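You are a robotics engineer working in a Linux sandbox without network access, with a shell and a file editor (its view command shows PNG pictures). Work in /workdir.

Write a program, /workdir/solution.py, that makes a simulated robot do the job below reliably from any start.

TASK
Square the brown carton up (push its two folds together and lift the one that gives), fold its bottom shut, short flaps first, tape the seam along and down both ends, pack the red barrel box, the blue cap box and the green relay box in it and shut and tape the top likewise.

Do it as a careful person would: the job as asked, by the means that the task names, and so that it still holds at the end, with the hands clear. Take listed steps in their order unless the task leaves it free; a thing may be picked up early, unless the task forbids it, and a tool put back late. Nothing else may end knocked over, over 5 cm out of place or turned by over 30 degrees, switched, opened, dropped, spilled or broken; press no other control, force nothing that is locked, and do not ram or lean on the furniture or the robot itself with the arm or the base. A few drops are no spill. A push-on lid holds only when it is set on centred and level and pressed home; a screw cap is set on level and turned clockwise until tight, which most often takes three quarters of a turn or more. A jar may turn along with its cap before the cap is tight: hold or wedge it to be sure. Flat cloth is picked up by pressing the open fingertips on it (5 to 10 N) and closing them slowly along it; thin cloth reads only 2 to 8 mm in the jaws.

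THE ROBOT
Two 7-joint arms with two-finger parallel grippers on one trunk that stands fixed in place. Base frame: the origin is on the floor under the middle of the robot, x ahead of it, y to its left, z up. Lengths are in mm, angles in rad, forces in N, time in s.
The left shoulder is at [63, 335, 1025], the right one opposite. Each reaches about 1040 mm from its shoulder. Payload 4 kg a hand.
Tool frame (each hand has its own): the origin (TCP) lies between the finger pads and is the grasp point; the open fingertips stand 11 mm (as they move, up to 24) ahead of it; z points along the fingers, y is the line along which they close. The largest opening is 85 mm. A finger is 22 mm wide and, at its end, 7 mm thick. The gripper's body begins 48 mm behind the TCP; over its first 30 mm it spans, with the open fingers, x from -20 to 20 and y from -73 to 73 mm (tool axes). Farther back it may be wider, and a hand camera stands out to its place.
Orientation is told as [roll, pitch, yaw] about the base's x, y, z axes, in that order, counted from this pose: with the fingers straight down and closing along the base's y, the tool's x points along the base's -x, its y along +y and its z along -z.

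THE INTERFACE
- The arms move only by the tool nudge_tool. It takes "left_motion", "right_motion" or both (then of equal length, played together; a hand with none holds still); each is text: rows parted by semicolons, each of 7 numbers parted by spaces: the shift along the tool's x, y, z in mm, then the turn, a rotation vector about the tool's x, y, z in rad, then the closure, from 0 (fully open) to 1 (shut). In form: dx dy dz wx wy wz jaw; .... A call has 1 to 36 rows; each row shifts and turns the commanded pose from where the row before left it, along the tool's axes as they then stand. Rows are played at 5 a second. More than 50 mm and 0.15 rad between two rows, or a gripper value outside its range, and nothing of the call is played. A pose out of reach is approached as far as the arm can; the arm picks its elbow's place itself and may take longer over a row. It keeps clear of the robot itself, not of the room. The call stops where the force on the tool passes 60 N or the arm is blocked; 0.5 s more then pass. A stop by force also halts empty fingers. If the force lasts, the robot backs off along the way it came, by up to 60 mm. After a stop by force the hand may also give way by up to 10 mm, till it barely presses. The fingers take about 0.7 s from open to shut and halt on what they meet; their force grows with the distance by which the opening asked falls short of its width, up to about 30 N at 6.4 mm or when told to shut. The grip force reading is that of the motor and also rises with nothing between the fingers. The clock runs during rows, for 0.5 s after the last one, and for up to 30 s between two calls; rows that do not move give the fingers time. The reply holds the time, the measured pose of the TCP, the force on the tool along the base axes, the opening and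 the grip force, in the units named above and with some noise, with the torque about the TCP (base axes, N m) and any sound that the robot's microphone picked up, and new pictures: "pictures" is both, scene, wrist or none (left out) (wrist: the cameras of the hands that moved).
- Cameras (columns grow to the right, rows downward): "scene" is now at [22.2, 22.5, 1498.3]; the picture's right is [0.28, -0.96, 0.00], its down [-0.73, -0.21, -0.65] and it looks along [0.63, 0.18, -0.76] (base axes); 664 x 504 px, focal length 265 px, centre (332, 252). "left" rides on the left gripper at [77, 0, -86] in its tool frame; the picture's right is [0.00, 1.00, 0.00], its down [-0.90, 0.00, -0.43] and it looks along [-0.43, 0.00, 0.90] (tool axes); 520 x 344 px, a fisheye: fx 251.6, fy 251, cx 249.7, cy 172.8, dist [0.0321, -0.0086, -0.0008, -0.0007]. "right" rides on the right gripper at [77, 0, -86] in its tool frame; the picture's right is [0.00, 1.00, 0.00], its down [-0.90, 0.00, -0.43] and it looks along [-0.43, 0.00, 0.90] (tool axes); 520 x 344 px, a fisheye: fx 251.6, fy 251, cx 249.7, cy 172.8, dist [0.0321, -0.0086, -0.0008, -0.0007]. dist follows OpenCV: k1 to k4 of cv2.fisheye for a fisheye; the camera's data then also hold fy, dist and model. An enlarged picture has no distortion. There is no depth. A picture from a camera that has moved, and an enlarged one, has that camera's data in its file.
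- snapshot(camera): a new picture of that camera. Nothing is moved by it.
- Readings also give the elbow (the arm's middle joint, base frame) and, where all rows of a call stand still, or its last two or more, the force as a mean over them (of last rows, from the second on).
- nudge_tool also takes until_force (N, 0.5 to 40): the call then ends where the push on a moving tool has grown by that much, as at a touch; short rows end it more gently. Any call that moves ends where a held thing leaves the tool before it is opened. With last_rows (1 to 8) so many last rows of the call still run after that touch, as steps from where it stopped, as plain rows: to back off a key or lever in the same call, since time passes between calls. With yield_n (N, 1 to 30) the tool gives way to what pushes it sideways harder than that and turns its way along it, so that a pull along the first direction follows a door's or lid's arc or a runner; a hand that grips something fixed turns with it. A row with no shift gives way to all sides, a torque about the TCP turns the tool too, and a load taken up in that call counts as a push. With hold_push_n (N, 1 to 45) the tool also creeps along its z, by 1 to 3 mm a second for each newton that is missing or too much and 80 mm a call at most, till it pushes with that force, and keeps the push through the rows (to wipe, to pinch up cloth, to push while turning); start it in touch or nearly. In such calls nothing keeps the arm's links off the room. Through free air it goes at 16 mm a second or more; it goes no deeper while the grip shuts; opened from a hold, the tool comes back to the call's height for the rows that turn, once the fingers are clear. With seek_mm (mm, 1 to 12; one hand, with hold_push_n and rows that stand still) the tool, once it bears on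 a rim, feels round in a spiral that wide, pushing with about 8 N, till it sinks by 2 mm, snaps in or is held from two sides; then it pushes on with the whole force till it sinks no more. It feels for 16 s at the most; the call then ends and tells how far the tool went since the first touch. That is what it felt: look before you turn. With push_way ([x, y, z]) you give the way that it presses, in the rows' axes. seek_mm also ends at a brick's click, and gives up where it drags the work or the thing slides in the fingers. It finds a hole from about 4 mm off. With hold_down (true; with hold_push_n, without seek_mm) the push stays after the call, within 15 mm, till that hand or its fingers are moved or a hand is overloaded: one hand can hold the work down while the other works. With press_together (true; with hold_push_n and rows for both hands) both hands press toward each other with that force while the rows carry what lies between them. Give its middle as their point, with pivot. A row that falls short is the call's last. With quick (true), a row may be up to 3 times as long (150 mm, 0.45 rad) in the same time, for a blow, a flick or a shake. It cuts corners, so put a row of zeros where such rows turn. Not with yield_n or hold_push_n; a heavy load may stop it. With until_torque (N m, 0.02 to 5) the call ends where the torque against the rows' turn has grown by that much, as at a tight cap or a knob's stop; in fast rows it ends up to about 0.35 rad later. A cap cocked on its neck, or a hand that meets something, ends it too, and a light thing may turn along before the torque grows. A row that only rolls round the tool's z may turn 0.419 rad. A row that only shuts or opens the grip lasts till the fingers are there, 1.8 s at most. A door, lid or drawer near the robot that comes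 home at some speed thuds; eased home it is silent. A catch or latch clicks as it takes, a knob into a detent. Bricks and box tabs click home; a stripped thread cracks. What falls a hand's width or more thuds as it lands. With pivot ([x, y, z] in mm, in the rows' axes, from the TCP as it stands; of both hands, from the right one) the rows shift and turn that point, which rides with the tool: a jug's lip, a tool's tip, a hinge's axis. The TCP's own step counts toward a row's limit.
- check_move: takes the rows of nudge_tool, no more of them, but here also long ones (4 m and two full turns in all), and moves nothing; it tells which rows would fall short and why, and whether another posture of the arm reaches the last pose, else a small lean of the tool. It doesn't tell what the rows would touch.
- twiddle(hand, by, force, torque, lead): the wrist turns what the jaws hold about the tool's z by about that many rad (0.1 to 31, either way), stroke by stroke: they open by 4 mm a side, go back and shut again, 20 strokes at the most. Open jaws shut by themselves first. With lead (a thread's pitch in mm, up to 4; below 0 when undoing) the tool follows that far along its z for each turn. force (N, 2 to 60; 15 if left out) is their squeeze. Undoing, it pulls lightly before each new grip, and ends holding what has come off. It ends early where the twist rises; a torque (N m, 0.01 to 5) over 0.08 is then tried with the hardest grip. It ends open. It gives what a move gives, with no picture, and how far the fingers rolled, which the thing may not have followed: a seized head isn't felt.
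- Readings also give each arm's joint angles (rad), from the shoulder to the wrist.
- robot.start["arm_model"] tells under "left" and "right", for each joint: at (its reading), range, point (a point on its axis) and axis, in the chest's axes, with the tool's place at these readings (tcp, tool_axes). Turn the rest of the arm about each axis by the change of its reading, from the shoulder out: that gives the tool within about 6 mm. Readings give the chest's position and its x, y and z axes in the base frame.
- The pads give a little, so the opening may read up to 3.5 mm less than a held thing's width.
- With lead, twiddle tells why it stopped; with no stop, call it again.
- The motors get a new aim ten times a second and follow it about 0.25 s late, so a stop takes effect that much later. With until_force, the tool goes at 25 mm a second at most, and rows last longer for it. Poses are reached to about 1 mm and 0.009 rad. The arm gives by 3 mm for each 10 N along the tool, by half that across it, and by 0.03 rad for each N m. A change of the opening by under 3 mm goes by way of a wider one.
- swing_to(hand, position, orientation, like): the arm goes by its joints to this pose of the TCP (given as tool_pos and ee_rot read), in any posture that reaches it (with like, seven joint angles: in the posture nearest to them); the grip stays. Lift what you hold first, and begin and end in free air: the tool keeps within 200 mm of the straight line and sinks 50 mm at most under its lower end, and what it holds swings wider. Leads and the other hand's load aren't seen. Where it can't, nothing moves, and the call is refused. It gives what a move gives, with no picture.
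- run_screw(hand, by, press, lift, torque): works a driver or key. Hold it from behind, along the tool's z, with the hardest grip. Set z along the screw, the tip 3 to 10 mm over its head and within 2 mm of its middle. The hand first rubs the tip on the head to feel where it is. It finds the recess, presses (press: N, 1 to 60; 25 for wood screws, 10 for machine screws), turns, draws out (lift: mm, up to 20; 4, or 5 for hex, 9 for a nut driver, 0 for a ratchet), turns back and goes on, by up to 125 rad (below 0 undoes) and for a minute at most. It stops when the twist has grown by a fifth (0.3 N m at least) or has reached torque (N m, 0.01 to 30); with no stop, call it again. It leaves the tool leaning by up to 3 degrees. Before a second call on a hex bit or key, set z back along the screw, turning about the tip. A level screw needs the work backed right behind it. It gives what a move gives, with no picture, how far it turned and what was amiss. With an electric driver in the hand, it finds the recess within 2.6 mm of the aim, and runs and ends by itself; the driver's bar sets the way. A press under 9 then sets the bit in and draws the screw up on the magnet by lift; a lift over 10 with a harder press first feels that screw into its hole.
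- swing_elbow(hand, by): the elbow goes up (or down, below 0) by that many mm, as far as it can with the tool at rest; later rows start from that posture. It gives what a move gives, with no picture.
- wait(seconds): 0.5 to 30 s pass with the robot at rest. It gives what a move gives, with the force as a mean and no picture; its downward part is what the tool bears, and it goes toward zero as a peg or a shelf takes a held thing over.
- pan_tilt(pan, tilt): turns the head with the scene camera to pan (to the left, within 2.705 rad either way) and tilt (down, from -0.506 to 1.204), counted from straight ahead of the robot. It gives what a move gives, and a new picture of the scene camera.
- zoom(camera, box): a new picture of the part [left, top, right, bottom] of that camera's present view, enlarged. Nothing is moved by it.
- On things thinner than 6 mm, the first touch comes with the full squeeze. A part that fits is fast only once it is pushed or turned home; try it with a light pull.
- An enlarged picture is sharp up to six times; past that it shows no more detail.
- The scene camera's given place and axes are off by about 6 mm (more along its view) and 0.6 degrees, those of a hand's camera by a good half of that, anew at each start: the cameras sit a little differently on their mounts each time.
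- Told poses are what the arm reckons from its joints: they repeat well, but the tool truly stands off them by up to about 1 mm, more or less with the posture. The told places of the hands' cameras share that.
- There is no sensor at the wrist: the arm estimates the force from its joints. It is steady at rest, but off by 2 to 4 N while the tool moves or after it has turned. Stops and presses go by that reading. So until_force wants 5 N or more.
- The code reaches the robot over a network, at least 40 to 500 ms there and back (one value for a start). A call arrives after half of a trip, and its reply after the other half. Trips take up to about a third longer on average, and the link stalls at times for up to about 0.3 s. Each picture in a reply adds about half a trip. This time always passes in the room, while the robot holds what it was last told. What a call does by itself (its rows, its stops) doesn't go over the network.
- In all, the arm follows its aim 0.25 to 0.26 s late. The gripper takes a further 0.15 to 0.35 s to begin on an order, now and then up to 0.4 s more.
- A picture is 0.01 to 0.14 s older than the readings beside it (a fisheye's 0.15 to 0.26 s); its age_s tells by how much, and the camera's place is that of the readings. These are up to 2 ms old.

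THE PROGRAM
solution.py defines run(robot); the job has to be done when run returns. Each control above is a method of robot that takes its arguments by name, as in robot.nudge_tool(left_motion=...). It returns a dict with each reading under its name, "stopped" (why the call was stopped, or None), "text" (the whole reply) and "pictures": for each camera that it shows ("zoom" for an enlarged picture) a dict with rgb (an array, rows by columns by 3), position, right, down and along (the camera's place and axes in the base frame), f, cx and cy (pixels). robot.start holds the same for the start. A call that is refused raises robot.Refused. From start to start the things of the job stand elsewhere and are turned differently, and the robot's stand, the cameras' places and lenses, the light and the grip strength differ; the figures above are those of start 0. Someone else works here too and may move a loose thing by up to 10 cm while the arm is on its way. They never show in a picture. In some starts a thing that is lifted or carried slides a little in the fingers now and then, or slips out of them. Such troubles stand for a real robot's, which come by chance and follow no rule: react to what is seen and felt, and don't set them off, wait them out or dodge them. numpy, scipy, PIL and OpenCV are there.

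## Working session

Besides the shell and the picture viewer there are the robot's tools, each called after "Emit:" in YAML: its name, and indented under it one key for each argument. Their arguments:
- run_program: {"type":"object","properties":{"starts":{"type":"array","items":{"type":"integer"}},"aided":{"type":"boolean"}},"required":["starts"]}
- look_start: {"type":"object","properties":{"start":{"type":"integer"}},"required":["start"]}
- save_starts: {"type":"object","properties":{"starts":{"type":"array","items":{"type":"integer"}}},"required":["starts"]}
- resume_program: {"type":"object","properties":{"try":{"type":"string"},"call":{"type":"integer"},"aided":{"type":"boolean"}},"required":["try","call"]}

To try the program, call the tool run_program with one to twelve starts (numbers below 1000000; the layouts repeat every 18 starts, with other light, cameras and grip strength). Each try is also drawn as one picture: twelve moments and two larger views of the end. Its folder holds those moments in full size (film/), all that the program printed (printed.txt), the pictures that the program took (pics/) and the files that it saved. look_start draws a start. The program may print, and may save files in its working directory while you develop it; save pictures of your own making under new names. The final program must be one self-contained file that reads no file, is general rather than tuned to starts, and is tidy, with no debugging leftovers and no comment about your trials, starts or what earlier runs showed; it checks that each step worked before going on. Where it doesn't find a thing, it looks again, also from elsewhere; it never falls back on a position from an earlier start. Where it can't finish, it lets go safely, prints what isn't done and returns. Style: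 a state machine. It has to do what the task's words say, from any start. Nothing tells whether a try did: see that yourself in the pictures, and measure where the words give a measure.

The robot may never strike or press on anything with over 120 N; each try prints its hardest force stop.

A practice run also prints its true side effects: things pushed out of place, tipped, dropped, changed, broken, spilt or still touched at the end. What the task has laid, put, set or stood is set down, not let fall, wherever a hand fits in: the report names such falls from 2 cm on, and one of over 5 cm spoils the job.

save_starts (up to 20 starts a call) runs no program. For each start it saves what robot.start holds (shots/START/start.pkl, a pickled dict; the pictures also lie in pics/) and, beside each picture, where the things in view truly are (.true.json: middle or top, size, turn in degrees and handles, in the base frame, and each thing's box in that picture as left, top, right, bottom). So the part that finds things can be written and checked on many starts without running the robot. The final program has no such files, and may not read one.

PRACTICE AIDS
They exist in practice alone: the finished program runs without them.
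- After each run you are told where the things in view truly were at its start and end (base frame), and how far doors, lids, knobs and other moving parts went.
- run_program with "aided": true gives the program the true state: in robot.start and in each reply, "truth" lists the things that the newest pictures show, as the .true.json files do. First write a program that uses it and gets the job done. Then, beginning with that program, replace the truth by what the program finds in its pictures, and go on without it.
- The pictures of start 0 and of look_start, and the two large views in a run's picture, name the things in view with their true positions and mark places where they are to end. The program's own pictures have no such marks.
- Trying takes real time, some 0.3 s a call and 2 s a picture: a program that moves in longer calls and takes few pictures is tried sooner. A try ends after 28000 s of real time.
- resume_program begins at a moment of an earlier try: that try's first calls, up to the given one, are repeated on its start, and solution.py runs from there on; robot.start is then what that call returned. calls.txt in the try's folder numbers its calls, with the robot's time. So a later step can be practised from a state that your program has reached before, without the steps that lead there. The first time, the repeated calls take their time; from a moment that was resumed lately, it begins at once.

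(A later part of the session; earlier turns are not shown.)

View /workdir/pics/m0.png

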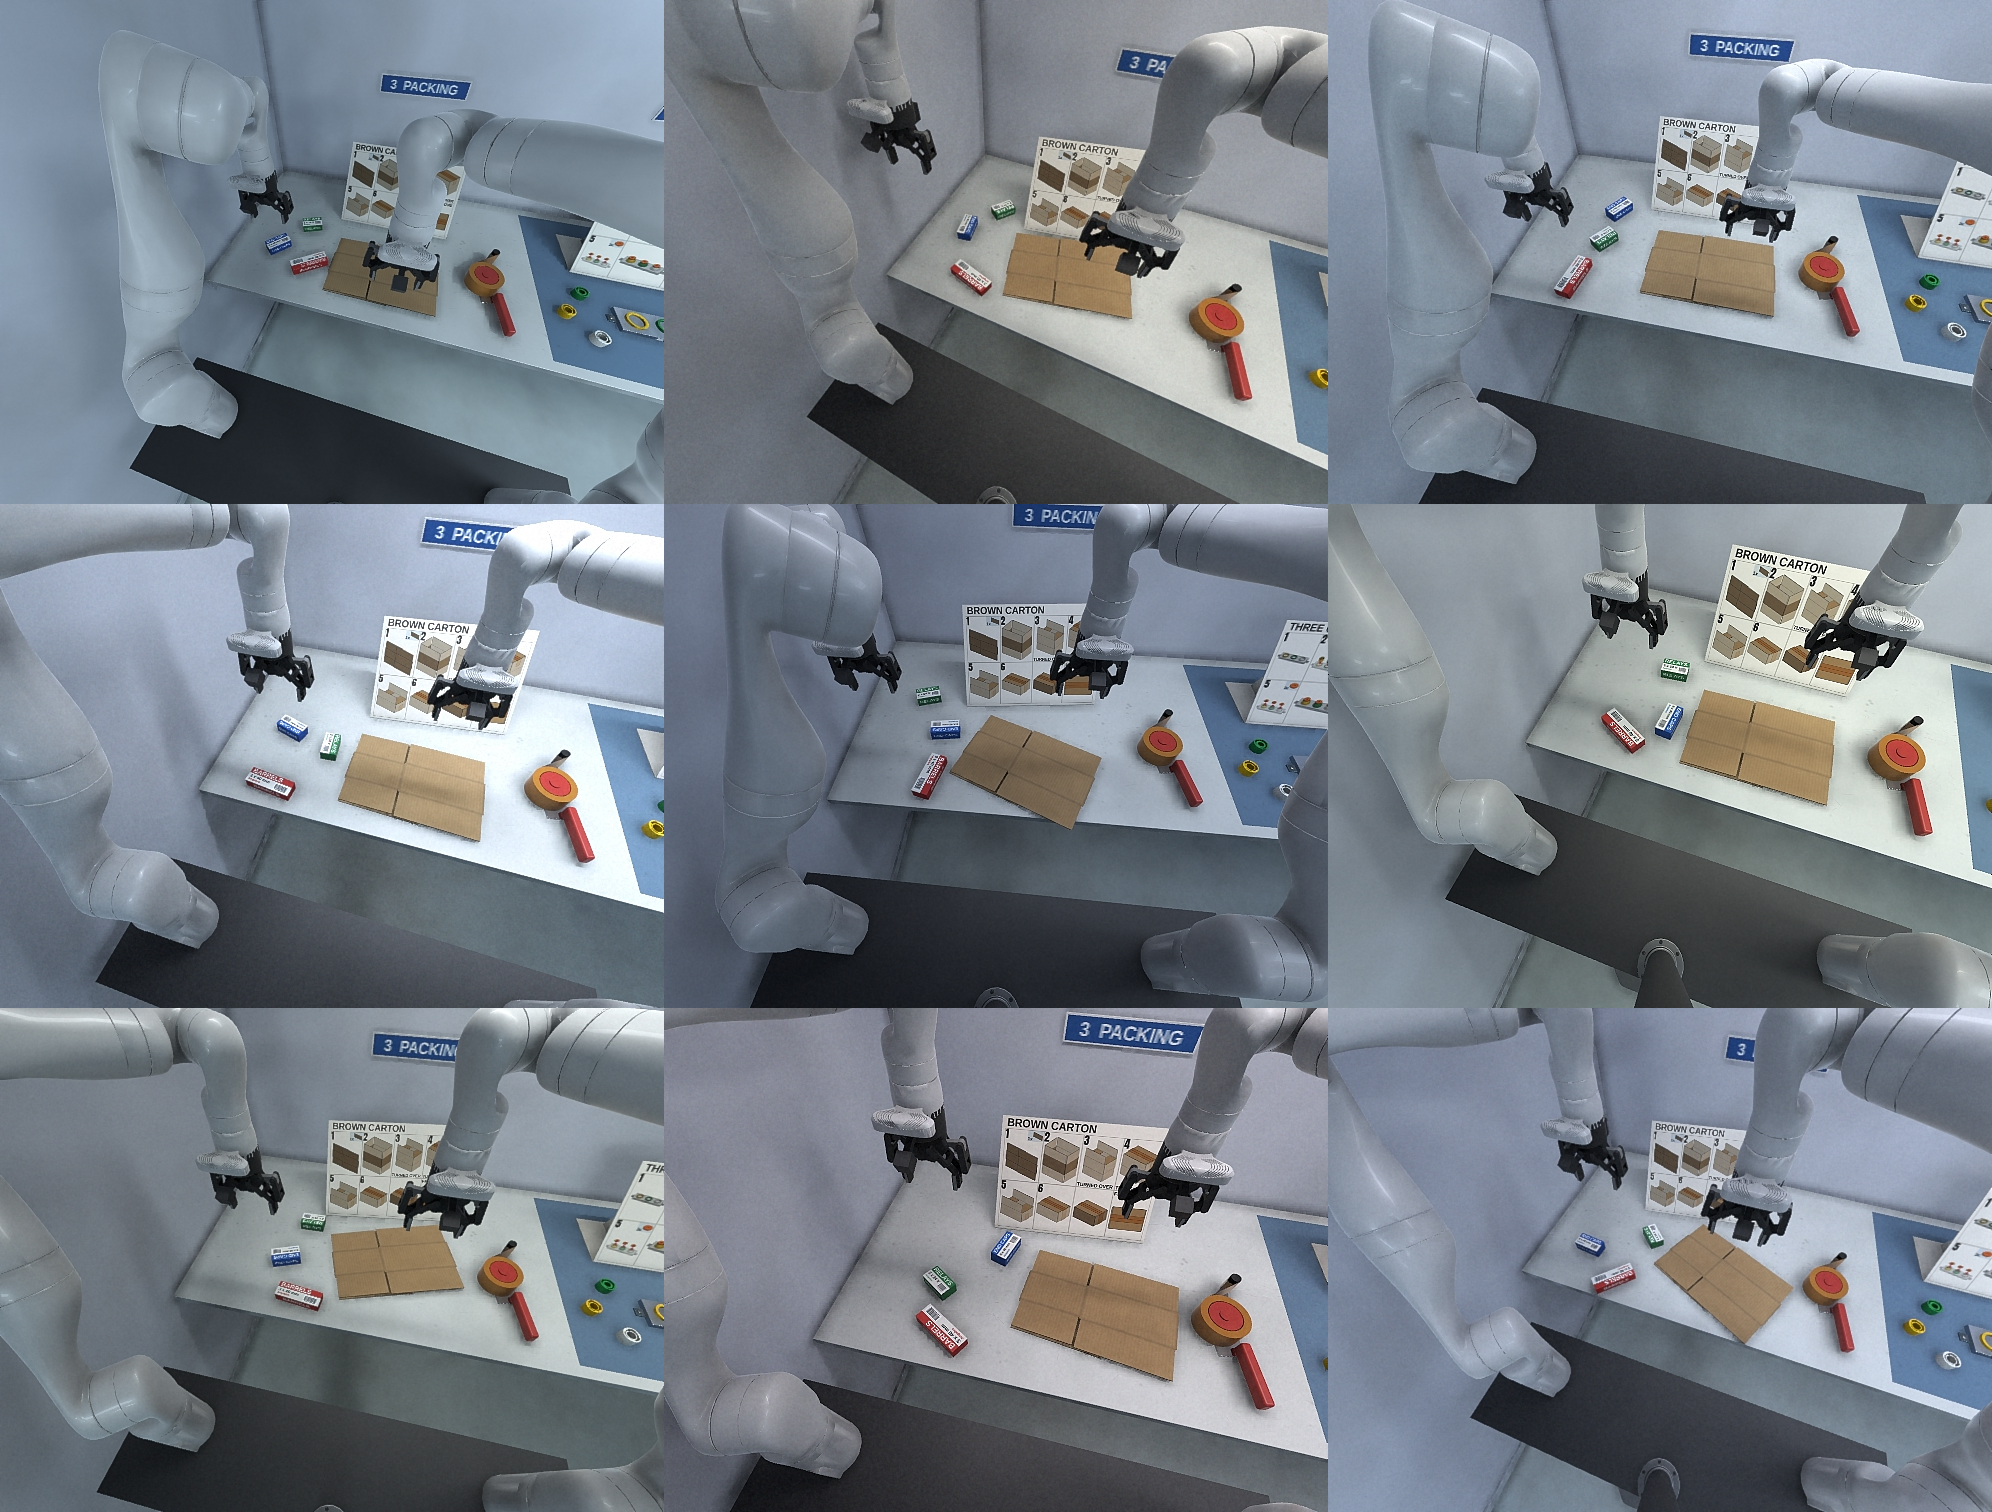

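View /workdir/pics/m1.png

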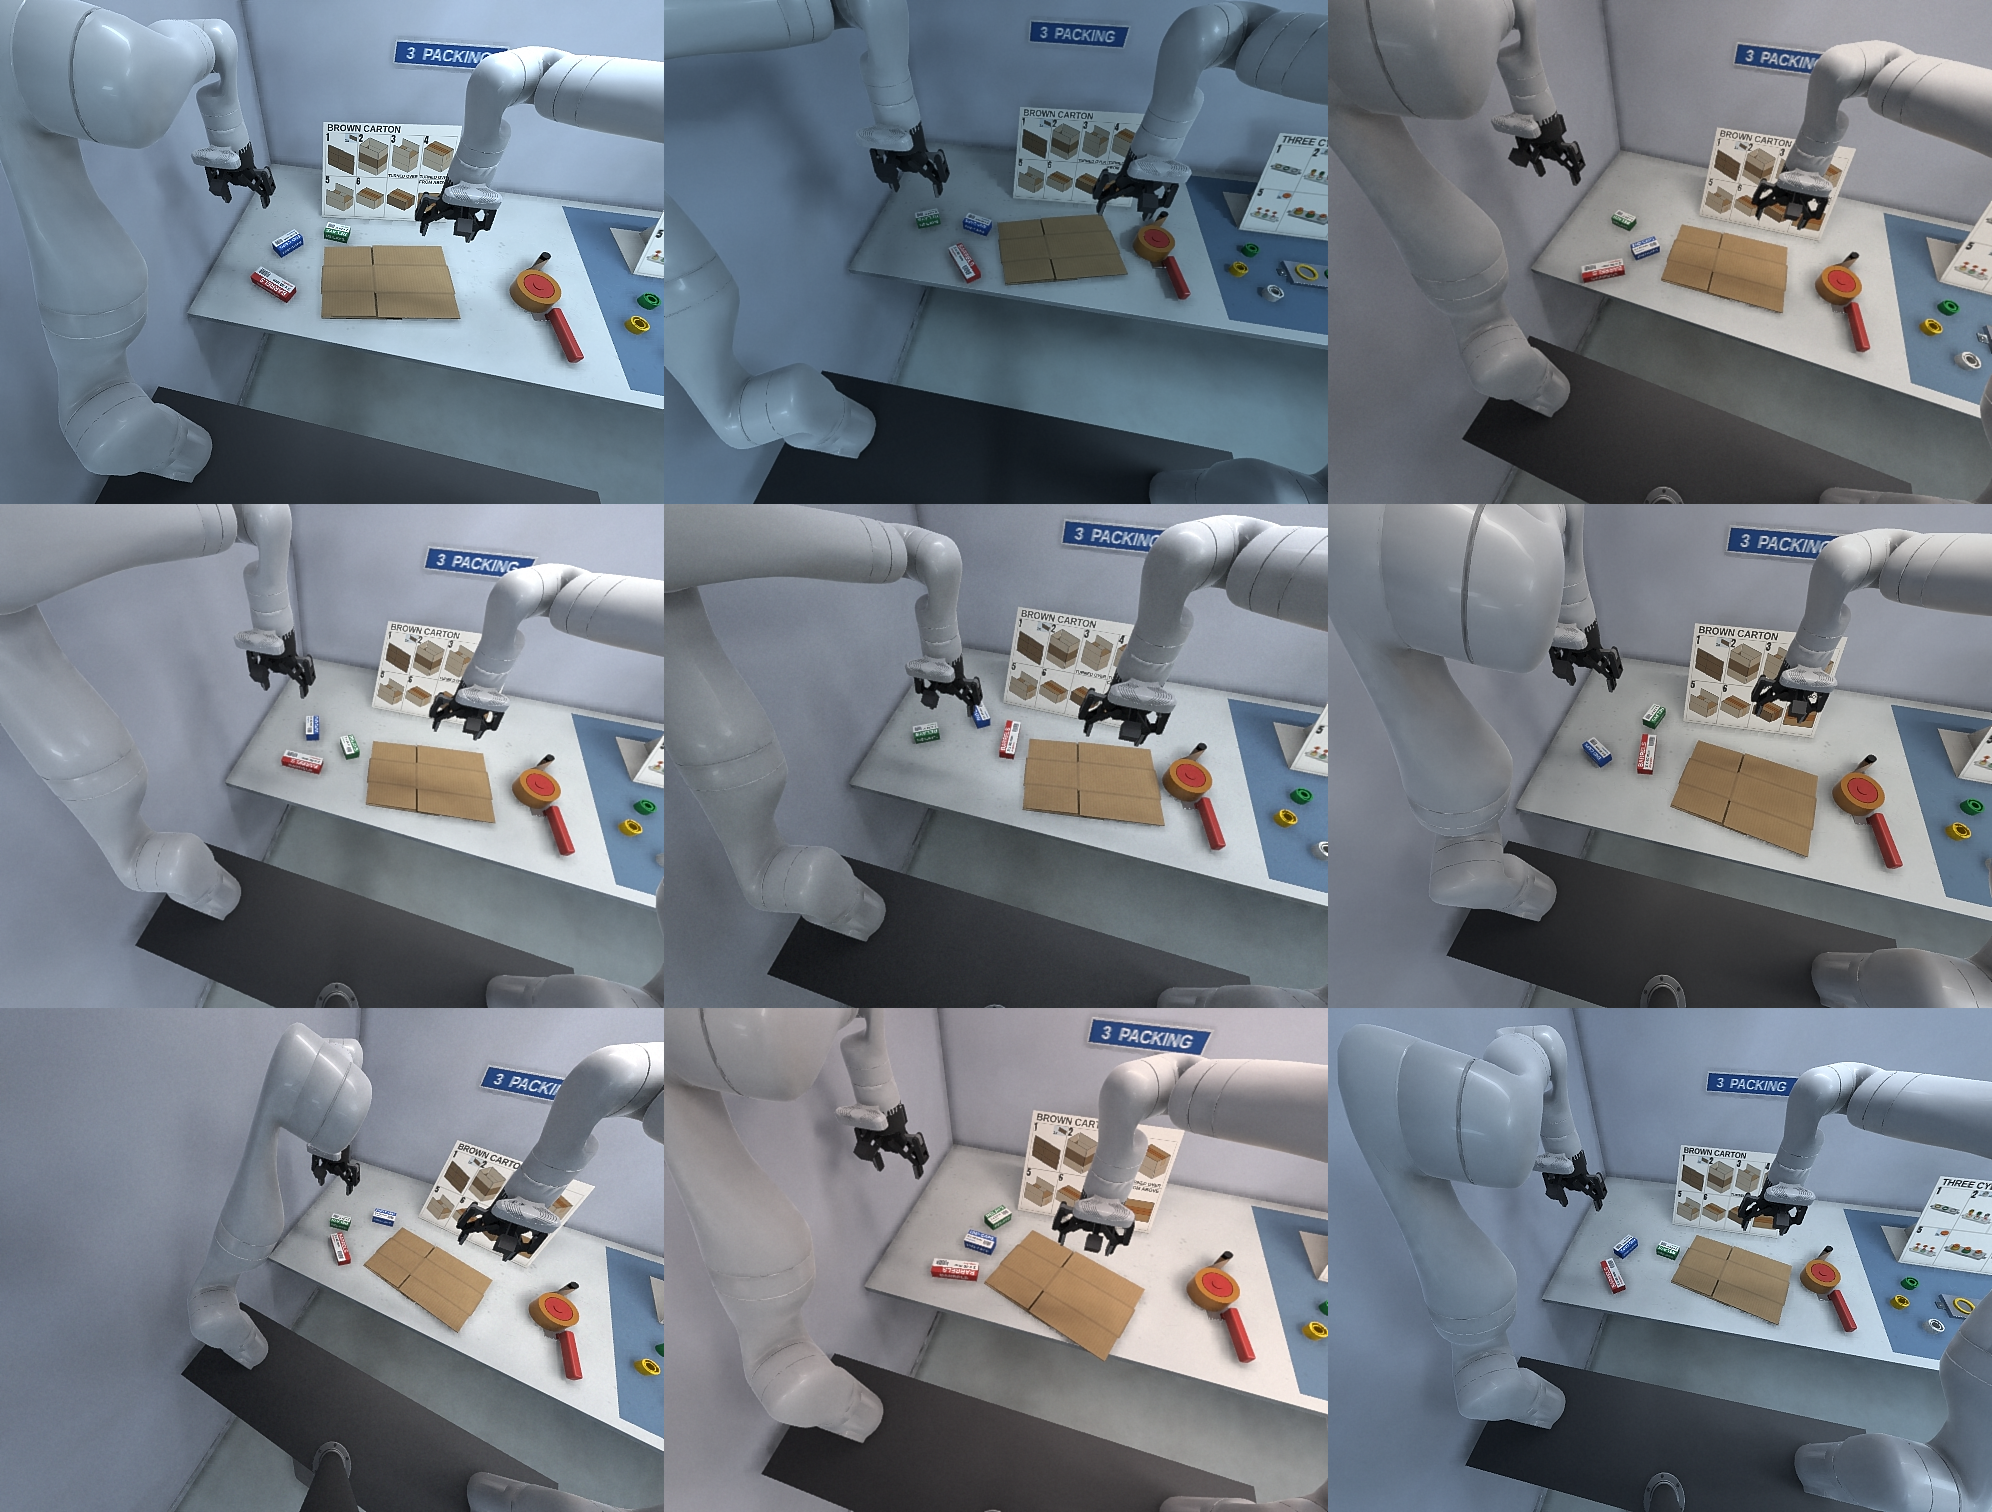

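```bash
cd /workdir; python3 -c "
import json
for s in [3,5,7]:
  T={}
  for c in ['scene','left','right']:
    for t in json.load(open(f'shots/{s}/pics/000_{c}.true.json'))['things']: T[t['name']]=t
  for t in T.values(): print(t)
  print()
"
mkdir -p dev
cat > dev/lib.py <<'EOF'
import numpy as np, cv2, json, pickle
from scipy.spatial.transform import Rotation as Rot, Slerp
from PIL import Image
R0 = np.diag([-1.0, 1.0, -1.0])
def rot_of(e): return Rot.from_euler('xyz', e).as_matrix() @ R0
def euler_of(R): return Rot.from_matrix(R @ R0).as_euler('xyz')
def rx(a): return Rot.from_rotvec([np.radians(a),0,0]).as_matrix()
def ry(a): return Rot.from_rotvec([0,np.radians(a),0]).as_matrix()
def rz(a): return Rot.from_rotvec([0,0,np.radians(a)]).as_matrix()
def unit(v): v=np.asarray(v,float); return v/np.linalg.norm(v)
def frame_zx(z,x):
    z=unit(z); x=np.asarray(x,float); x=unit(x-z*(x@z)); return np.column_stack([x,np.cross(z,x),z])
class Rig:
    def __init__(s, robot):
        s.r=robot; s.last=dict(robot.start); s.p={}; s.R={}; s.jaw={}
        for h in ('left','right'):
            s.sync(h); s.jaw[h]=0.0 if s.last[h+'_width']>80 else 1.0
    def sync(s,h):
        s.p[h]=np.array(s.last[h+'_tool_pos'],float); s.R[h]=rot_of(s.last[h+'_ee_rot'])
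    def go(s,h,p=None,R=None,jaw=None,step=45,**kw):
        p=s.p[h] if p is None else np.array(p,float); R=s.R[h] if R is None else R
        jaw=s.jaw[h] if jaw is None else jaw
        w=Rot.from_matrix(s.R[h].T@R).as_rotvec()
        n=int(max(1,np.ceil(np.linalg.norm(p-s.p[h])/step),np.ceil(np.linalg.norm(w)/0.14)))
        rows=[];Rc=s.R[h]
        for i in range(n):
            d=Rc.T@(p-s.p[h])/n
            rows.append(' '.join('%.5f'%v for v in [*d,*(w/n),jaw])); Rc=Rc@Rot.from_rotvec(w/n).as_matrix()
        for i in range(0,n,36):
            o=s.r.nudge_tool(**{h+'_motion':';'.join(rows[i:i+36])},**kw); s.last.update(o)
        s.p[h]=p;s.R[h]=R;s.jaw[h]=jaw
        print(o['text'])
        return o
EOF
cat dev/lib.py > solution.py; cat >> solution.py <<'EOF'
def proj(c,P):
    d=np.array(P)-np.array(c['position']); 
    x,y,z=d@np.array(c['right']),d@np.array(c['down']),d@np.array(c['along'])
    if c.get('model')=='fisheye':
        r=np.hypot(x,y); th=np.arctan2(r,z); k=c['dist']; td=th*(1+k[0]*th**2+k[1]*th**4+k[2]*th**6+k[3]*th**8)
        return c['cx']+c['f']*td*x/r, c['cy']+c['fy']*td*y/r
    return c['cx']+c['f']*x/z, c['cy']+c['f']*y/z
def run(robot):
    g=Rig(robot)
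    print(dir(robot))
    g.go('right',[559,-431,1000],pictures='wrist')
    o=g.go('left',[450,350,1050],pictures='both')
    print(o.keys()); print(o.get('truth'))
    c=o['pictures']['scene']
    u,v=proj(c,[857,-103,873]); o=robot.zoom(camera='scene',box=[u-95,v-70,u+95,v+70])
    print({k:v for k,v in o['pictures']['zoom'].items() if k!='rgb'}, o['pictures']['zoom']['rgb'].shape)
    for du in (-40,40):
        robot.zoom(camera='scene',box=[u+du-55,v-65,u+du+55,v+65])
    u,v=proj(c,[559,-431,769]); robot.zoom(camera='scene',box=[u-70,v-70,u+70,v+70])
    G=np.array([590,-431,769.])
    for d,up in [([0,0,1],[1,0,0]),([0,1,0.6],[0,0,1]),([0,-1,0.6],[0,0,1]),([0.3,1,1.5],[0,0,1]),([-0.6,1,0.7],[0,0,1])]:
        d=unit(d)
        Rc=frame_zx(-d,up if up[2] else [-1,0,0])
        R=Rc@ry(25.5)
        p=G+d*330-R@np.array([77,0,-86])
        print(p,euler_of(R))
        try:
            o=robot.swing_to(hand='right',position=list(p),orientation=list(euler_of(R))); g.last.update(o); g.sync('right')
        except robot.Refused as e:
            print('refused',e); continue
        o=robot.snapshot(camera='right')
        robot.zoom(camera='right',box=[250-120,172-80,250+120,172+80])
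EOF
```

```text
{'name': 'brown carton', 'centre': [538.0, 5.0, 742.0], 'size': [220.0, 96.0, 4.0], 'yaw': -93.0, 'tilt': 0, 'foot_top_z': [740.0, 743.0]}
{'name': 'red barrel box', 'centre': [413.0, 304.0, 755.0], 'size': [128.0, 45.0, 30.0], 'yaw': -98.0, 'tilt': 0, 'foot_top_z': [740.0, 770.0], 'box': [452, 36, 519, 97]}
{'name': 'brown carton inside', 'top': [496.0, 7.0, 818.0], 'size': [208.0, 138.0], 'yaw': -93.0}
{'name': 'blue cap box', 'centre': [616.0, 315.0, 758.0], 'size': [86.0, 45.0, 36.0], 'yaw': 71.0, 'tilt': 0, 'foot_top_z': [740.0, 776.0], 'box': [448, 153, 490, 196]}
{'name': 'green relay box', 'centre': [580.0, 183.0, 756.0], 'size': [76.0, 46.0, 33.0], 'yaw': -177.0, 'tilt': 0, 'foot_top_z': [740.0, 773.0], 'box': [406, 129, 448, 181]}
{'name': 'brown carton back wall', 'centre': [530.0, -145.0, 751.0], 'moves': 'turns', 'axis': [-1.0, 0.05, 0.0], 'pivot': [525.0, -255.0, 749.0], 'now': 178.0, 'shut_open': [90.0, 0.0], 'box': [143, 79, 312, 156]}
{'name': 'brown carton back top flap', 'centre': [617.0, -149.0, 751.0], 'handles': [[646.0, -151.0, 751.0]], 'moves': 'turns', 'axis': [0.05, 1.0, 0.0], 'pivot': [578.0, -147.0, 751.0], 'now': 0.0, 'shut_open': [90.0, 0.0], 'box': [153, 148, 299, 199]}
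{'name': 'brown carton back bottom flap', 'centre': [444.0, -141.0, 751.0], 'handles': [[413.0, -175.0, 751.0]], 'moves': 'turns', 'axis': [-0.05, -1.0, 0.0], 'pivot': [482.0, -142.0, 751.0], 'now': 0.0, 'shut_open': [90.0, 0.0], 'box': [140, 23, 317, 91]}
{'name': 'brown carton left wall', 'centre': [540.0, 40.0, 748.0], 'moves': 'turns', 'axis': [-1.0, 0.05, 0.0], 'pivot': [536.0, -35.0, 749.0], 'now': 2.0, 'shut_open': [90.0, 0.0], 'box': [301, 89, 405, 157]}
{'name': 'brown carton front top flap', 'centre': [624.0, 1.0, 742.0], 'handles': [[654.0, -1.0, 742.0]], 'moves': 'turns', 'axis': [-0.05, -1.0, 0.0], 'pivot': [586.0, 2.0, 742.0], 'now': 0.0, 'shut_open': [90.0, 0.0], 'box': [294, 153, 375, 200]}
{'name': 'brown carton front bottom flap', 'centre': [452.0, 9.0, 742.0], 'handles': [[424.0, 46.0, 742.0]], 'moves': 'turns', 'axis': [0.05, 1.0, 0.0], 'pivot': [490.0, 7.0, 742.0], 'now': 0.0, 'shut_open': [90.0, 0.0], 'box': [304, 31, 413, 96]}
{'name': 'brown carton left top flap', 'centre': [622.0, 36.0, 748.0], 'handles': [[652.0, 34.0, 748.0]], 'moves': 'turns', 'axis': [0.05, 1.0, -0.03], 'pivot': [584.0, 38.0, 748.0], 'now': 0.0, 'shut_open': [90.0, 0.0], 'box': [296, 151, 388, 199]}
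{'name': 'brown carton left bottom flap', 'centre': [457.0, 44.0, 748.0], 'handles': [[426.0, 22.0, 749.0]], 'moves': 'turns', 'axis': [-0.05, -1.0, 0.03], 'pivot': [495.0, 42.0, 748.0], 'now': 0.0, 'shut_open': [90.0, 0.0], 'box': [307, 33, 416, 104]}
{'name': 'leaflet', 'centre': [857.0, -103.0, 873.0], 'size': [420.0, 193.0, 265.0], 'yaw': -84.0, 'tilt': 0, 'foot_top_z': [740.0, 1005.0], 'box': [128, 232, 383, 366]}
{'name': 'red tape gun', 'centre': [559.0, -431.0, 769.0], 'size': [307.0, 125.0, 58.0], 'yaw': 10.0, 'tilt': 0, 'foot_top_z': [740.0, 798.0], 'handles': [[470.0, -464.0, 769.0]], 'box': [5, 37, 112, 239]}

{'name': 'brown carton', 'centre': [495.0, -15.0, 742.0], 'size': [220.0, 96.0, 4.0], 'yaw': -90.0, 'tilt': 0, 'foot_top_z': [740.0, 743.0]}
{'name': 'red barrel box', 'centre': [408.0, 259.0, 755.0], 'size': [128.0, 45.0, 30.0], 'yaw': 60.0, 'tilt': 0, 'foot_top_z': [740.0, 770.0], 'box': [449, 25, 511, 107]}
{'name': 'brown carton inside', 'top': [453.0, -15.0, 818.0], 'size': [208.0, 138.0], 'yaw': -90.0}
{'name': 'blue cap box', 'centre': [473.0, 152.0, 758.0], 'size': [86.0, 45.0, 36.0], 'yaw': 174.0, 'tilt': 0, 'foot_top_z': [740.0, 776.0], 'box': [412, 62, 470, 129]}
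{'name': 'green relay box', 'centre': [650.0, 190.0, 756.0], 'size': [76.0, 46.0, 33.0], 'yaw': -86.0, 'tilt': 0, 'foot_top_z': [740.0, 773.0], 'box': [410, 176, 454, 210]}
{'name': 'brown carton back wall', 'centre': [495.0, -165.0, 751.0], 'moves': 'turns', 'axis': [-1.0, 0.0, 0.0], 'pivot': [495.0, -275.0, 749.0], 'now': 178.0, 'shut_open': [90.0, 0.0], 'box': [159, 62, 329, 132]}
{'name': 'brown carton back top flap', 'centre': [581.0, -165.0, 751.0], 'handles': [[611.0, -165.0, 751.0]], 'moves': 'turns', 'axis': [0.0, 1.0, 0.0], 'pivot': [543.0, -165.0, 751.0], 'now': 0.0, 'shut_open': [90.0, 0.0], 'box': [171, 130, 318, 177]}
{'name': 'brown carton back bottom flap', 'centre': [409.0, -165.0, 751.0], 'handles': [[379.0, -201.0, 751.0]], 'moves': 'turns', 'axis': [0.0, -1.0, 0.0], 'pivot': [447.0, -165.0, 751.0], 'now': 0.0, 'shut_open': [90.0, 0.0], 'box': [157, 8, 331, 64]}
{'name': 'brown carton front top flap', 'centre': [581.0, -15.0, 742.0], 'handles': [[611.0, -15.0, 742.0]], 'moves': 'turns', 'axis': [0.0, -1.0, 0.0], 'pivot': [543.0, -15.0, 742.0], 'now': 0.0, 'shut_open': [90.0, 0.0], 'box': [313, 128, 322, 174]}
{'name': 'brown carton left wall', 'centre': [495.0, 20.0, 748.0], 'moves': 'turns', 'axis': [-1.0, 0.0, 0.0], 'pivot': [495.0, -55.0, 749.0], 'now': 2.0, 'shut_open': [90.0, 0.0], 'box': [316, 64, 419, 133]}
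{'name': 'brown carton left top flap', 'centre': [577.0, 20.0, 748.0], 'handles': [[607.0, 20.0, 748.0]], 'moves': 'turns', 'axis': [0.0, 1.0, -0.03], 'pivot': [539.0, 20.0, 748.0], 'now': 0.0, 'shut_open': [90.0, 0.0], 'box': [315, 127, 404, 174]}
{'name': 'brown carton front bottom flap', 'centre': [409.0, -15.0, 742.0], 'handles': [[379.0, 21.0, 742.0]], 'moves': 'turns', 'axis': [0.0, 1.0, 0.0], 'pivot': [447.0, -15.0, 742.0], 'now': 0.0, 'shut_open': [90.0, 0.0], 'box': [317, 10, 424, 76]}
{'name': 'brown carton left bottom flap', 'centre': [413.0, 20.0, 748.0], 'handles': [[383.0, -4.0, 749.0]], 'moves': 'turns', 'axis': [0.0, -1.0, 0.03], 'pivot': [451.0, 20.0, 748.0], 'now': 0.0, 'shut_open': [90.0, 0.0], 'box': [321, 11, 425, 80]}
{'name': 'leaflet', 'centre': [819.0, -90.0, 873.0], 'size': [420.0, 193.0, 265.0], 'yaw': -90.0, 'tilt': 0, 'foot_top_z': [740.0, 1005.0], 'box': [142, 216, 452, 399]}
{'name': 'red tape gun', 'centre': [509.0, -431.0, 769.0], 'size': [307.0, 125.0, 58.0], 'yaw': 10.0, 'tilt': 0, 'foot_top_z': [740.0, 798.0], 'handles': [[420.0, -464.0, 769.0]], 'box': [15, 0, 138, 216]}

{'name': 'brown carton', 'centre': [490.0, -68.0, 742.0], 'size': [220.0, 96.0, 4.0], 'yaw': -98.0, 'tilt': 0, 'foot_top_z': [740.0, 743.0]}
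{'name': 'red barrel box', 'centre': [333.0, 208.0, 755.0], 'size': [128.0, 45.0, 30.0], 'yaw': 59.0, 'tilt': 0, 'foot_top_z': [740.0, 770.0], 'box': [425, -23, 500, 67]}
{'name': 'brown carton inside', 'top': [448.0, -62.0, 818.0], 'size': [208.0, 138.0], 'yaw': -98.0}
{'name': 'blue cap box', 'centre': [597.0, 111.0, 758.0], 'size': [86.0, 45.0, 36.0], 'yaw': -18.0, 'tilt': 0, 'foot_top_z': [740.0, 776.0], 'box': [383, 131, 432, 190]}
{'name': 'green relay box', 'centre': [452.0, 251.0, 756.0], 'size': [76.0, 46.0, 33.0], 'yaw': -124.0, 'tilt': 0, 'foot_top_z': [740.0, 773.0], 'box': [451, 62, 497, 118]}
{'name': 'brown carton back wall', 'centre': [469.0, -216.0, 751.0], 'moves': 'turns', 'axis': [-0.99, 0.13, 0.0], 'pivot': [455.0, -325.0, 749.0], 'now': 178.0, 'shut_open': [90.0, 0.0], 'box': [141, 35, 303, 122]}
{'name': 'brown carton back top flap', 'centre': [555.0, -228.0, 751.0], 'handles': [[584.0, -232.0, 751.0]], 'moves': 'turns', 'axis': [0.13, 0.99, 0.0], 'pivot': [517.0, -223.0, 751.0], 'now': 0.0, 'shut_open': [90.0, 0.0], 'box': [146, 100, 286, 164]}
{'name': 'brown carton front top flap', 'centre': [575.0, -79.0, 742.0], 'handles': [[605.0, -83.0, 742.0]], 'moves': 'turns', 'axis': [-0.13, -0.99, 0.0], 'pivot': [537.0, -74.0, 742.0], 'now': 0.0, 'shut_open': [90.0, 0.0], 'box': [277, 119, 359, 173]}
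{'name': 'brown carton back bottom flap', 'centre': [384.0, -204.0, 751.0], 'handles': [[349.0, -236.0, 751.0]], 'moves': 'turns', 'axis': [-0.13, -0.99, 0.0], 'pivot': [422.0, -210.0, 751.0], 'now': 0.0, 'shut_open': [90.0, 0.0], 'box': [145, -14, 310, 60]}
{'name': 'brown carton left wall', 'centre': [494.0, -33.0, 748.0], 'moves': 'turns', 'axis': [-0.99, 0.13, 0.0], 'pivot': [484.0, -107.0, 749.0], 'now': 2.0, 'shut_open': [90.0, 0.0], 'box': [287, 57, 393, 133]}
{'name': 'brown carton left top flap', 'centre': [576.0, -44.0, 748.0], 'handles': [[605.0, -48.0, 748.0]], 'moves': 'turns', 'axis': [0.13, 0.99, -0.03], 'pivot': [538.0, -39.0, 748.0], 'now': 0.0, 'shut_open': [90.0, 0.0], 'box': [281, 117, 374, 172]}
{'name': 'brown carton front bottom flap', 'centre': [404.0, -56.0, 742.0], 'handles': [[379.0, -17.0, 742.0]], 'moves': 'turns', 'axis': [0.13, 0.99, 0.0], 'pivot': [442.0, -61.0, 742.0], 'now': 0.0, 'shut_open': [90.0, 0.0], 'box': [294, 5, 401, 67]}
{'name': 'brown carton left bottom flap', 'centre': [413.0, -22.0, 748.0], 'handles': [[380.0, -41.0, 749.0]], 'moves': 'turns', 'axis': [-0.13, -0.99, 0.03], 'pivot': [450.0, -27.0, 748.0], 'now': 0.0, 'shut_open': [90.0, 0.0], 'box': [297, 7, 404, 82]}
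{'name': 'leaflet', 'centre': [791.0, -39.0, 873.0], 'size': [420.0, 193.0, 265.0], 'yaw': -85.0, 'tilt': 0, 'foot_top_z': [740.0, 1005.0], 'box': [196, 194, 458, 384]}
{'name': 'red tape gun', 'centre': [459.0, -431.0, 769.0], 'size': [307.0, 125.0, 58.0], 'yaw': 10.0, 'tilt': 0, 'foot_top_z': [740.0, 798.0], 'handles': [[370.0, -464.0, 769.0]], 'box': [20, -28, 152, 183]}
```

Emit:
run_program:
  starts: [3]
  aided: true

```text
start 3: the program ran to its end; ended at 29 s after 17 calls; force stops 0; side effects: none; picture: runs/003_start3/film.png
truly, at the start (base frame, mm): brown carton middle [538.0, 5.0, 742.0], turned -93.0 degrees; red barrel box middle [413.0, 304.0, 755.0], turned -98.0 degrees; brown carton inside top [496.0, 7.0, 818.0], turned -93.0 degrees; blue cap box middle [616.0, 315.0, 758.0], turned 71.0 degrees; green relay box middle [580.0, 183.0, 756.0], turned -177.0 degrees; brown carton back wall middle [530.0, -145.0, 751.0], turned to 178.0 degrees (shut 90.0, open 0.0); brown carton back top flap middle [617.0, -149.0, 751.0], turned to 0.0 degrees (shut 90.0, open 0.0); brown carton back bottom flap middle [444.0, -141.0, 751.0], turned to 0.0 degrees (shut 90.0, open 0.0); brown carton left wall middle [540.0, 40.0, 748.0], turned to 2.0 degrees (shut 90.0, open 0.0); brown carton front top flap middle [624.0, 1.0, 742.0], turned to 0.0 degrees (shut 90.0, open 0.0); brown carton front bottom flap middle [452.0, 9.0, 742.0], turned to 0.0 degrees (shut 90.0, open 0.0); brown carton left top flap middle [622.0, 36.0, 748.0], turned to 0.0 degrees (shut 90.0, open 0.0); brown carton left bottom flap middle [457.0, 44.0, 748.0], turned to 0.0 degrees (shut 90.0, open 0.0); leaflet middle [857.0, -103.0, 873.0], turned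 -84.0 degrees; red tape gun middle [559.0, -431.0, 769.0], turned 10.0 degrees
truly, at the end (base frame, mm): brown carton middle [538.0, 5.0, 742.0], turned -93.0 degrees; red barrel box middle [413.0, 304.0, 755.0], turned -98.0 degrees; brown carton inside top [496.0, 7.0, 818.0], turned -93.0 degrees; blue cap box middle [616.0, 315.0, 758.0], turned 71.0 degrees; green relay box middle [580.0, 183.0, 756.0], turned -177.0 degrees; brown carton back wall middle [530.0, -145.0, 751.0], turned to 178.0 degrees (shut 90.0, open 0.0); brown carton back bottom flap middle [444.0, -141.0, 751.0], turned to 0.0 degrees (shut 90.0, open 0.0); brown carton back top flap middle [617.0, -149.0, 751.0], turned to 0.0 degrees (shut 90.0, open 0.0); red tape gun middle [559.0, -431.0, 769.0], turned 10.0 degrees; brown carton front bottom flap middle [452.0, 9.0, 742.0], turned to 0.0 degrees (shut 90.0, open 0.0); brown carton front top flap middle [624.0, 1.0, 742.0], turned to 0.0 degrees (shut 90.0, open 0.0); brown carton left wall middle [540.0, 40.0, 748.0], turned to 2.0 degrees (shut 90.0, open 0.0); brown carton left bottom flap middle [457.0, 44.0, 748.0], turned to 0.0 degrees (shut 90.0, open 0.0); brown carton left top flap middle [622.0, 36.0, 748.0], turned to 0.0 degrees (shut 90.0, open 0.0); leaflet middle [857.0, -103.0, 873.0], turned -84.0 degrees; wide-bore barrel middle [550.0, -660.0, 752.0], turned -90.0 degrees
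truly, parts that move: brown carton back wall turns from 90 (shut) to 0 (open) degrees: 178 at the start, 178 to 178 on the way, 178 at the end; brown carton back top flap turns from 90 (shut) to 0 (open) degrees: 0 at the start, 0 to 0 on the way, 0 at the end; brown carton back bottom flap turns from 90 (shut) to 0 (open) degrees: 0 at the start, 0 to 0 on the way, 0 at the end; brown carton left wall turns from 90 (shut) to 0 (open) degrees: 2 at the start, 2 to 2 on the way, 2 at the end; brown carton front top flap turns from 90 (shut) to 0 (open) degrees: 0 at the start, 0 to 0 on the way, 0 at the end; brown carton front bottom flap turns from 90 (shut) to 0 (open) degrees: 0 at the start, 0 to 0 on the way, 0 at the end; brown carton left top flap turns from 90 (shut) to 0 (open) degrees: 0 at the start, 0 to 0 on the way, 0 at the end; brown carton left bottom flap turns from 90 (shut) to 0 (open) degrees: 0 at the start, 0 to 0 on the way, 0 at the end
0, -186.0, 744.0]], 'moves': 'turns', 'axis': [-0.05, -1.0, 0.03], 'pivot': [573.0, -182.0, 744.0], 'now': -0.0, 'shut_open': [90.0, 0.0]}, {'name': 'brown carton right wall', 'centre': [529.0, -180.0, 744.0], 'moves': 'turns', 'axis': [-1.0, 0.05, 0.0], 'pivot': [532.0, -105.0, 743.0], 'now': 2.0, 'shut_open': [90.0, 0.0]}, {'name': 'brown carton right bottom flap', 'centre': [446.0, -176.0, 744.0], 'handles': [[418.0, -150.0, 744.0]], 'moves': 'turns', 'axis': [0.05, 1.0, -0.03], 'pivot': [484.0, -178.0, 744.0], 'now': -0.0, 'shut_open': [90.0, 0.0]}, {'name': 'brown carton back wall', 'centre': [530.0, -145.0, 751.0], 'moves': 'turns', 'axis': [-1.0, 0.05, 0.0], 'pivot': [525.0, -255.0, 749.0], 'now': 178.0, 'shut_open': [90.0, 0.0]}, {'name': 'brown carton back top flap', 'centre': [617.0, -149.0, 751.0], 'handles':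 [[646.0, -151.0, 751.0]], 'moves': 'turns', 'axis': [0.05, 1.0, 0.0], 'pivot': [578.0, -147.0, 751.0], 'now': 0.0, 'shut_open': [90.0, 0.0]}, {'name': 'narrow-bore barrel', 'centre': [635.0, -720.0, 752.0], 'size': [40.0, 40.0, 25.0], 'yaw': -50.0, 'tilt': 0, 'foot_top_z': [740.0, 765.0]}, {'name': 'wide-bore barrel', 'centre': [480.0, -730.0, 752.0], 'size': [40.0, 40.0, 25.0], 'yaw': -10.0, 'tilt': 0, 'foot_top_z': [740.0, 765.0]}, {'name': 'brown carton back bottom flap', 'centre': [444.0, -141.0, 751.0], 'handles': [[413.0, -175.0, 751.0]], 'moves': 'turns', 'axis': [-0.05, -1.0, 0.0], 'pivot': [482.0, -142.0, 751.0], 'now': 0.0, 'shut_open': [90.0, 0.0]}, {'name': 'brown carton left bottom flap', 'centre': [457.0, 44.0, 748.0], 'handles': [[426.0, 22.0, 749.0]], 'moves': 'turns', 'axis': [-0.05, -1.0, 0.03], 'pivot': [495.0, 42.0, 748.0], 'now': 0.0, 'shut_open': [90.0, 0.0]}]
{'position': array([  18.4,   20.9, 1492.9]), 'right': array([ 0.2706, -0.9627,  0.    ]), 'down': array([-0.7719, -0.217 , -0.5976]), 'along': array([ 0.5753,  0.1617, -0.8018]), 'f': 1116.2, 'cx': -70.9, 'cy': 542.8, 'age_s': 0.106} (504, 664, 3)
[ 622.47511257 -431.          988.22831109] [0.         0.44505896 0.        ]
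refused it found no way there; nothing moved
[ 590.         -226.30496655  853.94485624] [2.33146835e-15 1.47543579e+00 1.57079633e+00]
[ 590.         -635.69503345  853.94485624] [-2.22044605e-15  1.47543579e+00 -1.57079633e+00]
refused it found no way there; nothing moved
[ 633.64600003 -285.51333325  930.38259447] [0.         1.05310908 1.27933953]
[ 484.69314964 -255.48858273  853.9817333 ] [8.88178420e-16 1.47525562e+00 2.11121583e+00]
```

```bash
cd /workdir; ls -R runs/003_start3; cat runs/003_start3/calls.txt; head -c 3500 runs/003_start3/printed.txt
```

```text
runs/003_start3:
calls.txt
film
film.png
pics
printed.txt
solution.py

runs/003_start3/film:
00_0s.png
01_0s.png
02_4s.png
03_4s.png
04_4s.png
05_21s.png
06_21s.png
07_28s.png
08_28s.png
09_28s.png
10_29s.png
11_29s.png

runs/003_start3/pics:
000_left.json
000_left.png
000_right.json
000_right.png
000_scene.json
000_scene.png
001_right.json
001_right.png
002_left.json
002_left.png
002_scene.json
002_scene.png
003_zoom.json
003_zoom.png
004_zoom.json
004_zoom.png
005_zoom.json
005_zoom.png
006_zoom.json
006_zoom.png
010_right.json
010_right.png
011_zoom.json
011_zoom.png
014_right.json
014_right.png
015_zoom.json
015_zoom.png
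018_right.json
018_right.png
019_zoom.json
019_zoom.png
1 2.2 s nudge_tool
2 3.7 s nudge_tool
3 4.0 s zoom
4 4.3 s zoom
5 4.5 s zoom
6 4.8 s zoom
7 21.0 s swing_to
8 21.1 s snapshot
9 21.4 s zoom
10 23.5 s swing_to
11 23.7 s snapshot
12 23.9 s zoom
13 28.5 s swing_to
14 28.7 s snapshot
15 28.9 s zoom
['Refused', '__class__', '__delattr__', '__dict__', '__dir__', '__doc__', '__eq__', '__firstlineno__', '__format__', '__ge__', '__getattr__', '__getattribute__', '__getstate__', '__gt__', '__hash__', '__init__', '__init_subclass__', '__le__', '__lt__', '__module__', '__ne__', '__new__', '__reduce__', '__reduce_ex__', '__repr__', '__setattr__', '__sizeof__', '__static_attributes__', '__str__', '__subclasshook__', '__weakref__', '_answer', '_n', 'start']
time_s: 2.2
left_tool_pos: [476.0, 263.6, 1041.6]
left_ee_rot: [0.0, -0.002, 0.0]
left_wrist_force: [0.2, 1.4, -0.9]
left_ft_torque: [-0.17, 0.02, 0.03]
left_width: 85.3
left_finger_force: 0.0
left_joint angles: [-0.169, 0.316, -0.449, 1.529, 0.14, 1.328, 2.85]
left_elbow: [185.1, 357.9, 1426.0]
right_tool_pos: [558.1, -430.9, 1000.7]
right_ee_rot: [0.003, 0.0, 0.0]
right_wrist_force: [-0.2, 0.3, -0.4]
right_ft_torque: [-0.17, -0.15, -0.07]
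right_width: 85.3
right_finger_force: 0.0
right_joint angles: [-0.593, 0.606, -0.702, 1.307, 0.382, 1.361, 3.046]
right_elbow: [251.9, -467.9, 1373.0]
right joints allow a turn about the tool's z of: [6.283, -0.524]
chest position: [0.1, 0.0, 1024.8]
chest axes: [[1.0, -0.0001, 0.0], [0.0001, 1.0, -0.0001], [0.0, 0.0001, 1.0]]
head pan, tilt: [0.274, 0.93]
time_s: 3.7
left_tool_pos: [449.6, 350.0, 1050.0]
left_ee_rot: [-0.002, -0.003, 0.0]
left_wrist_force: [0.3, 0.1, -1.1]
left_ft_torque: [0.17, 0.09, -0.03]
left_width: 85.3
left_finger_force: 0.1
left_joint angles: [-0.476, 0.244, -0.538, 1.602, 0.127, 1.326, 3.065]
left_elbow: [145.0, 381.0, 1434.0]
right_tool_pos: [558.3, -430.5, 1000.5]
right_ee_rot: [0.0, 0.0, 0.0]
right_wrist_force: [-0.4, -1.0, 0.7]
right_ft_torque: [0.05, -0.09, -0.19]
right_width: 85.3
right_finger_force: 0.1
right_joint angles: [-0.59, 0.606, -0.698, 1.309, 0.384, 1.361, 3.042]
right_elbow: [251.9, -467.1, 1373.2]
left joints allow a turn about the tool's z of: [0.0, -6.283]
chest position: [0.1, -0.1, 1024.8]
chest axes: [[1.0, 0.0, 0.0], [0.0, 1.0, 0.0], [0.0, 0.0, 1.0]]
head pan, tilt: [0.274, 0.93]
dict_keys(['stopped', 'text', 'time_s', 'left_tool_pos', 'left_ee_rot', 'left_wrist_force', 'left_ft_torque', 'left_width', 'left_finger_force', 'left_joint angles', 'left_elbow', 'right_tool_pos', 'right_ee_rot', 'right_wrist_force', 'right_ft_torque', 'right_width', 'right_finger_force', 'right_joint angles', 'right_elbow', "left joints allow a turn about the tool's z of", 'chest position', 'chest axes', 'head pan, tilt', 'truth', 'pictures'])
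[{'name': 'brown carton', 'centre': [538.0, 5.0, 742.0], 'size': [220.0, 96.0, 4.0], 'yaw': -93.0, 'tilt': 0, 'foot_top_z': [740.0, 743.0]}, {'name': 'red barrel box', 'centre': [413.0, 304.0, 755.0], 'size': [128.0, 45.0, 30.0], 'yaw': -98.0, 'tilt': 0, 'foot_top_z': [740.0, 770.0]}, {'name': 'brown carton inside', 'top': [496.0, 7.0, 818.0], 'size': [208.0, 138.0], 'yaw': -93.0}, {'name': 'blue cap box', 'centre': [616.0, 315.0, 758.0], 'size': [86.0, 45.0, 36.0], 'yaw': 71.0, 'tilt': 0, 'foot_top_z': [740.0, 776.0]}, {'name': 'green relay box', 'centre': [580.0, 183.0, 756.0], 'size': [76.0, 46.0, 33.0], 'yaw': -177.0, 'tilt': 0, 'foot_top_z': [740.0, 773.0]}, {'name': 'red tape gun', 'centre': [559.0, -431.0, 769.0], 'size': [307.0, 125.0, 58.0], 'yaw': 10.0, 'tilt': 0, 'foot_top_z': [740.0, 798.0], 'handles': [[470.0, -464.0, 769.0]]}, {'name': 'wide-bore barrel', 'centre': [550.0, -660.0, 752.0], 'size': [40.0, 40.0, 25.0], 'yaw': -90.0, 'tilt': 0, 'foot_top_z': [740.0, 765.0]}, 
```

View /workdir/runs/003_start3/film.png

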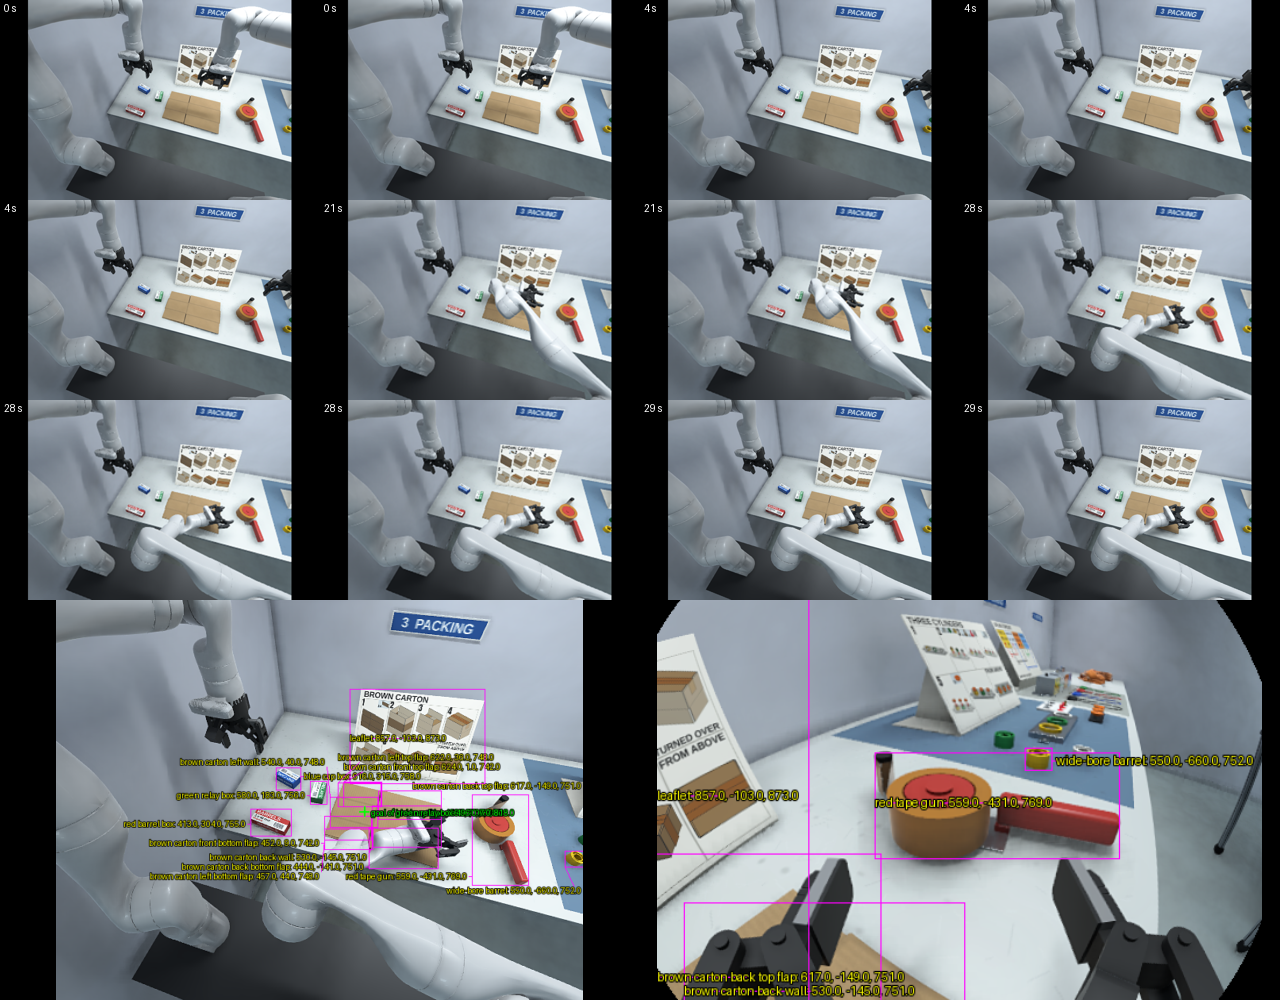

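```bash
cd /workdir; cat > dev/mont.py <<'EOF'
import sys,glob
from PIL import Image, ImageDraw
def mont(files,out,cols=3,w=None):
    ims=[Image.open(f).convert('RGB') for f in files]
    if w: ims=[i.resize((w,int(i.height*w/i.width)),Image.LANCZOS) for i in ims]
    W=max(i.width for i in ims); rows=[ims[k:k+cols] for k in range(0,len(ims),cols)]
    Hs=[max(i.height for i in r) for r in rows]
    M=Image.new('RGB',(W*min(cols,len(ims)),sum(Hs))); d=ImageDraw.Draw(M)
    for k,(i,f) in enumerate(zip(ims,files)):
        x,y=(k%cols)*W,sum(Hs[:k//cols]); M.paste(i,(x,y)); d.rectangle([x,y,x+95,y+12],fill='black'); d.text((x+2,y),f.split('/')[-1][:-4],fill='yellow')
    M.save(out)
if __name__=='__main__':
    cols=int(sys.argv[1]); w=int(sys.argv[2]); mont(sys.argv[3:],'/workdir/pics/m.png',cols,w or None)
EOF
python3 dev/mont.py 2 0 runs/003_start3/pics/{004,005,006,011,015,019}_zoom.png
```

```text
(no output)
```

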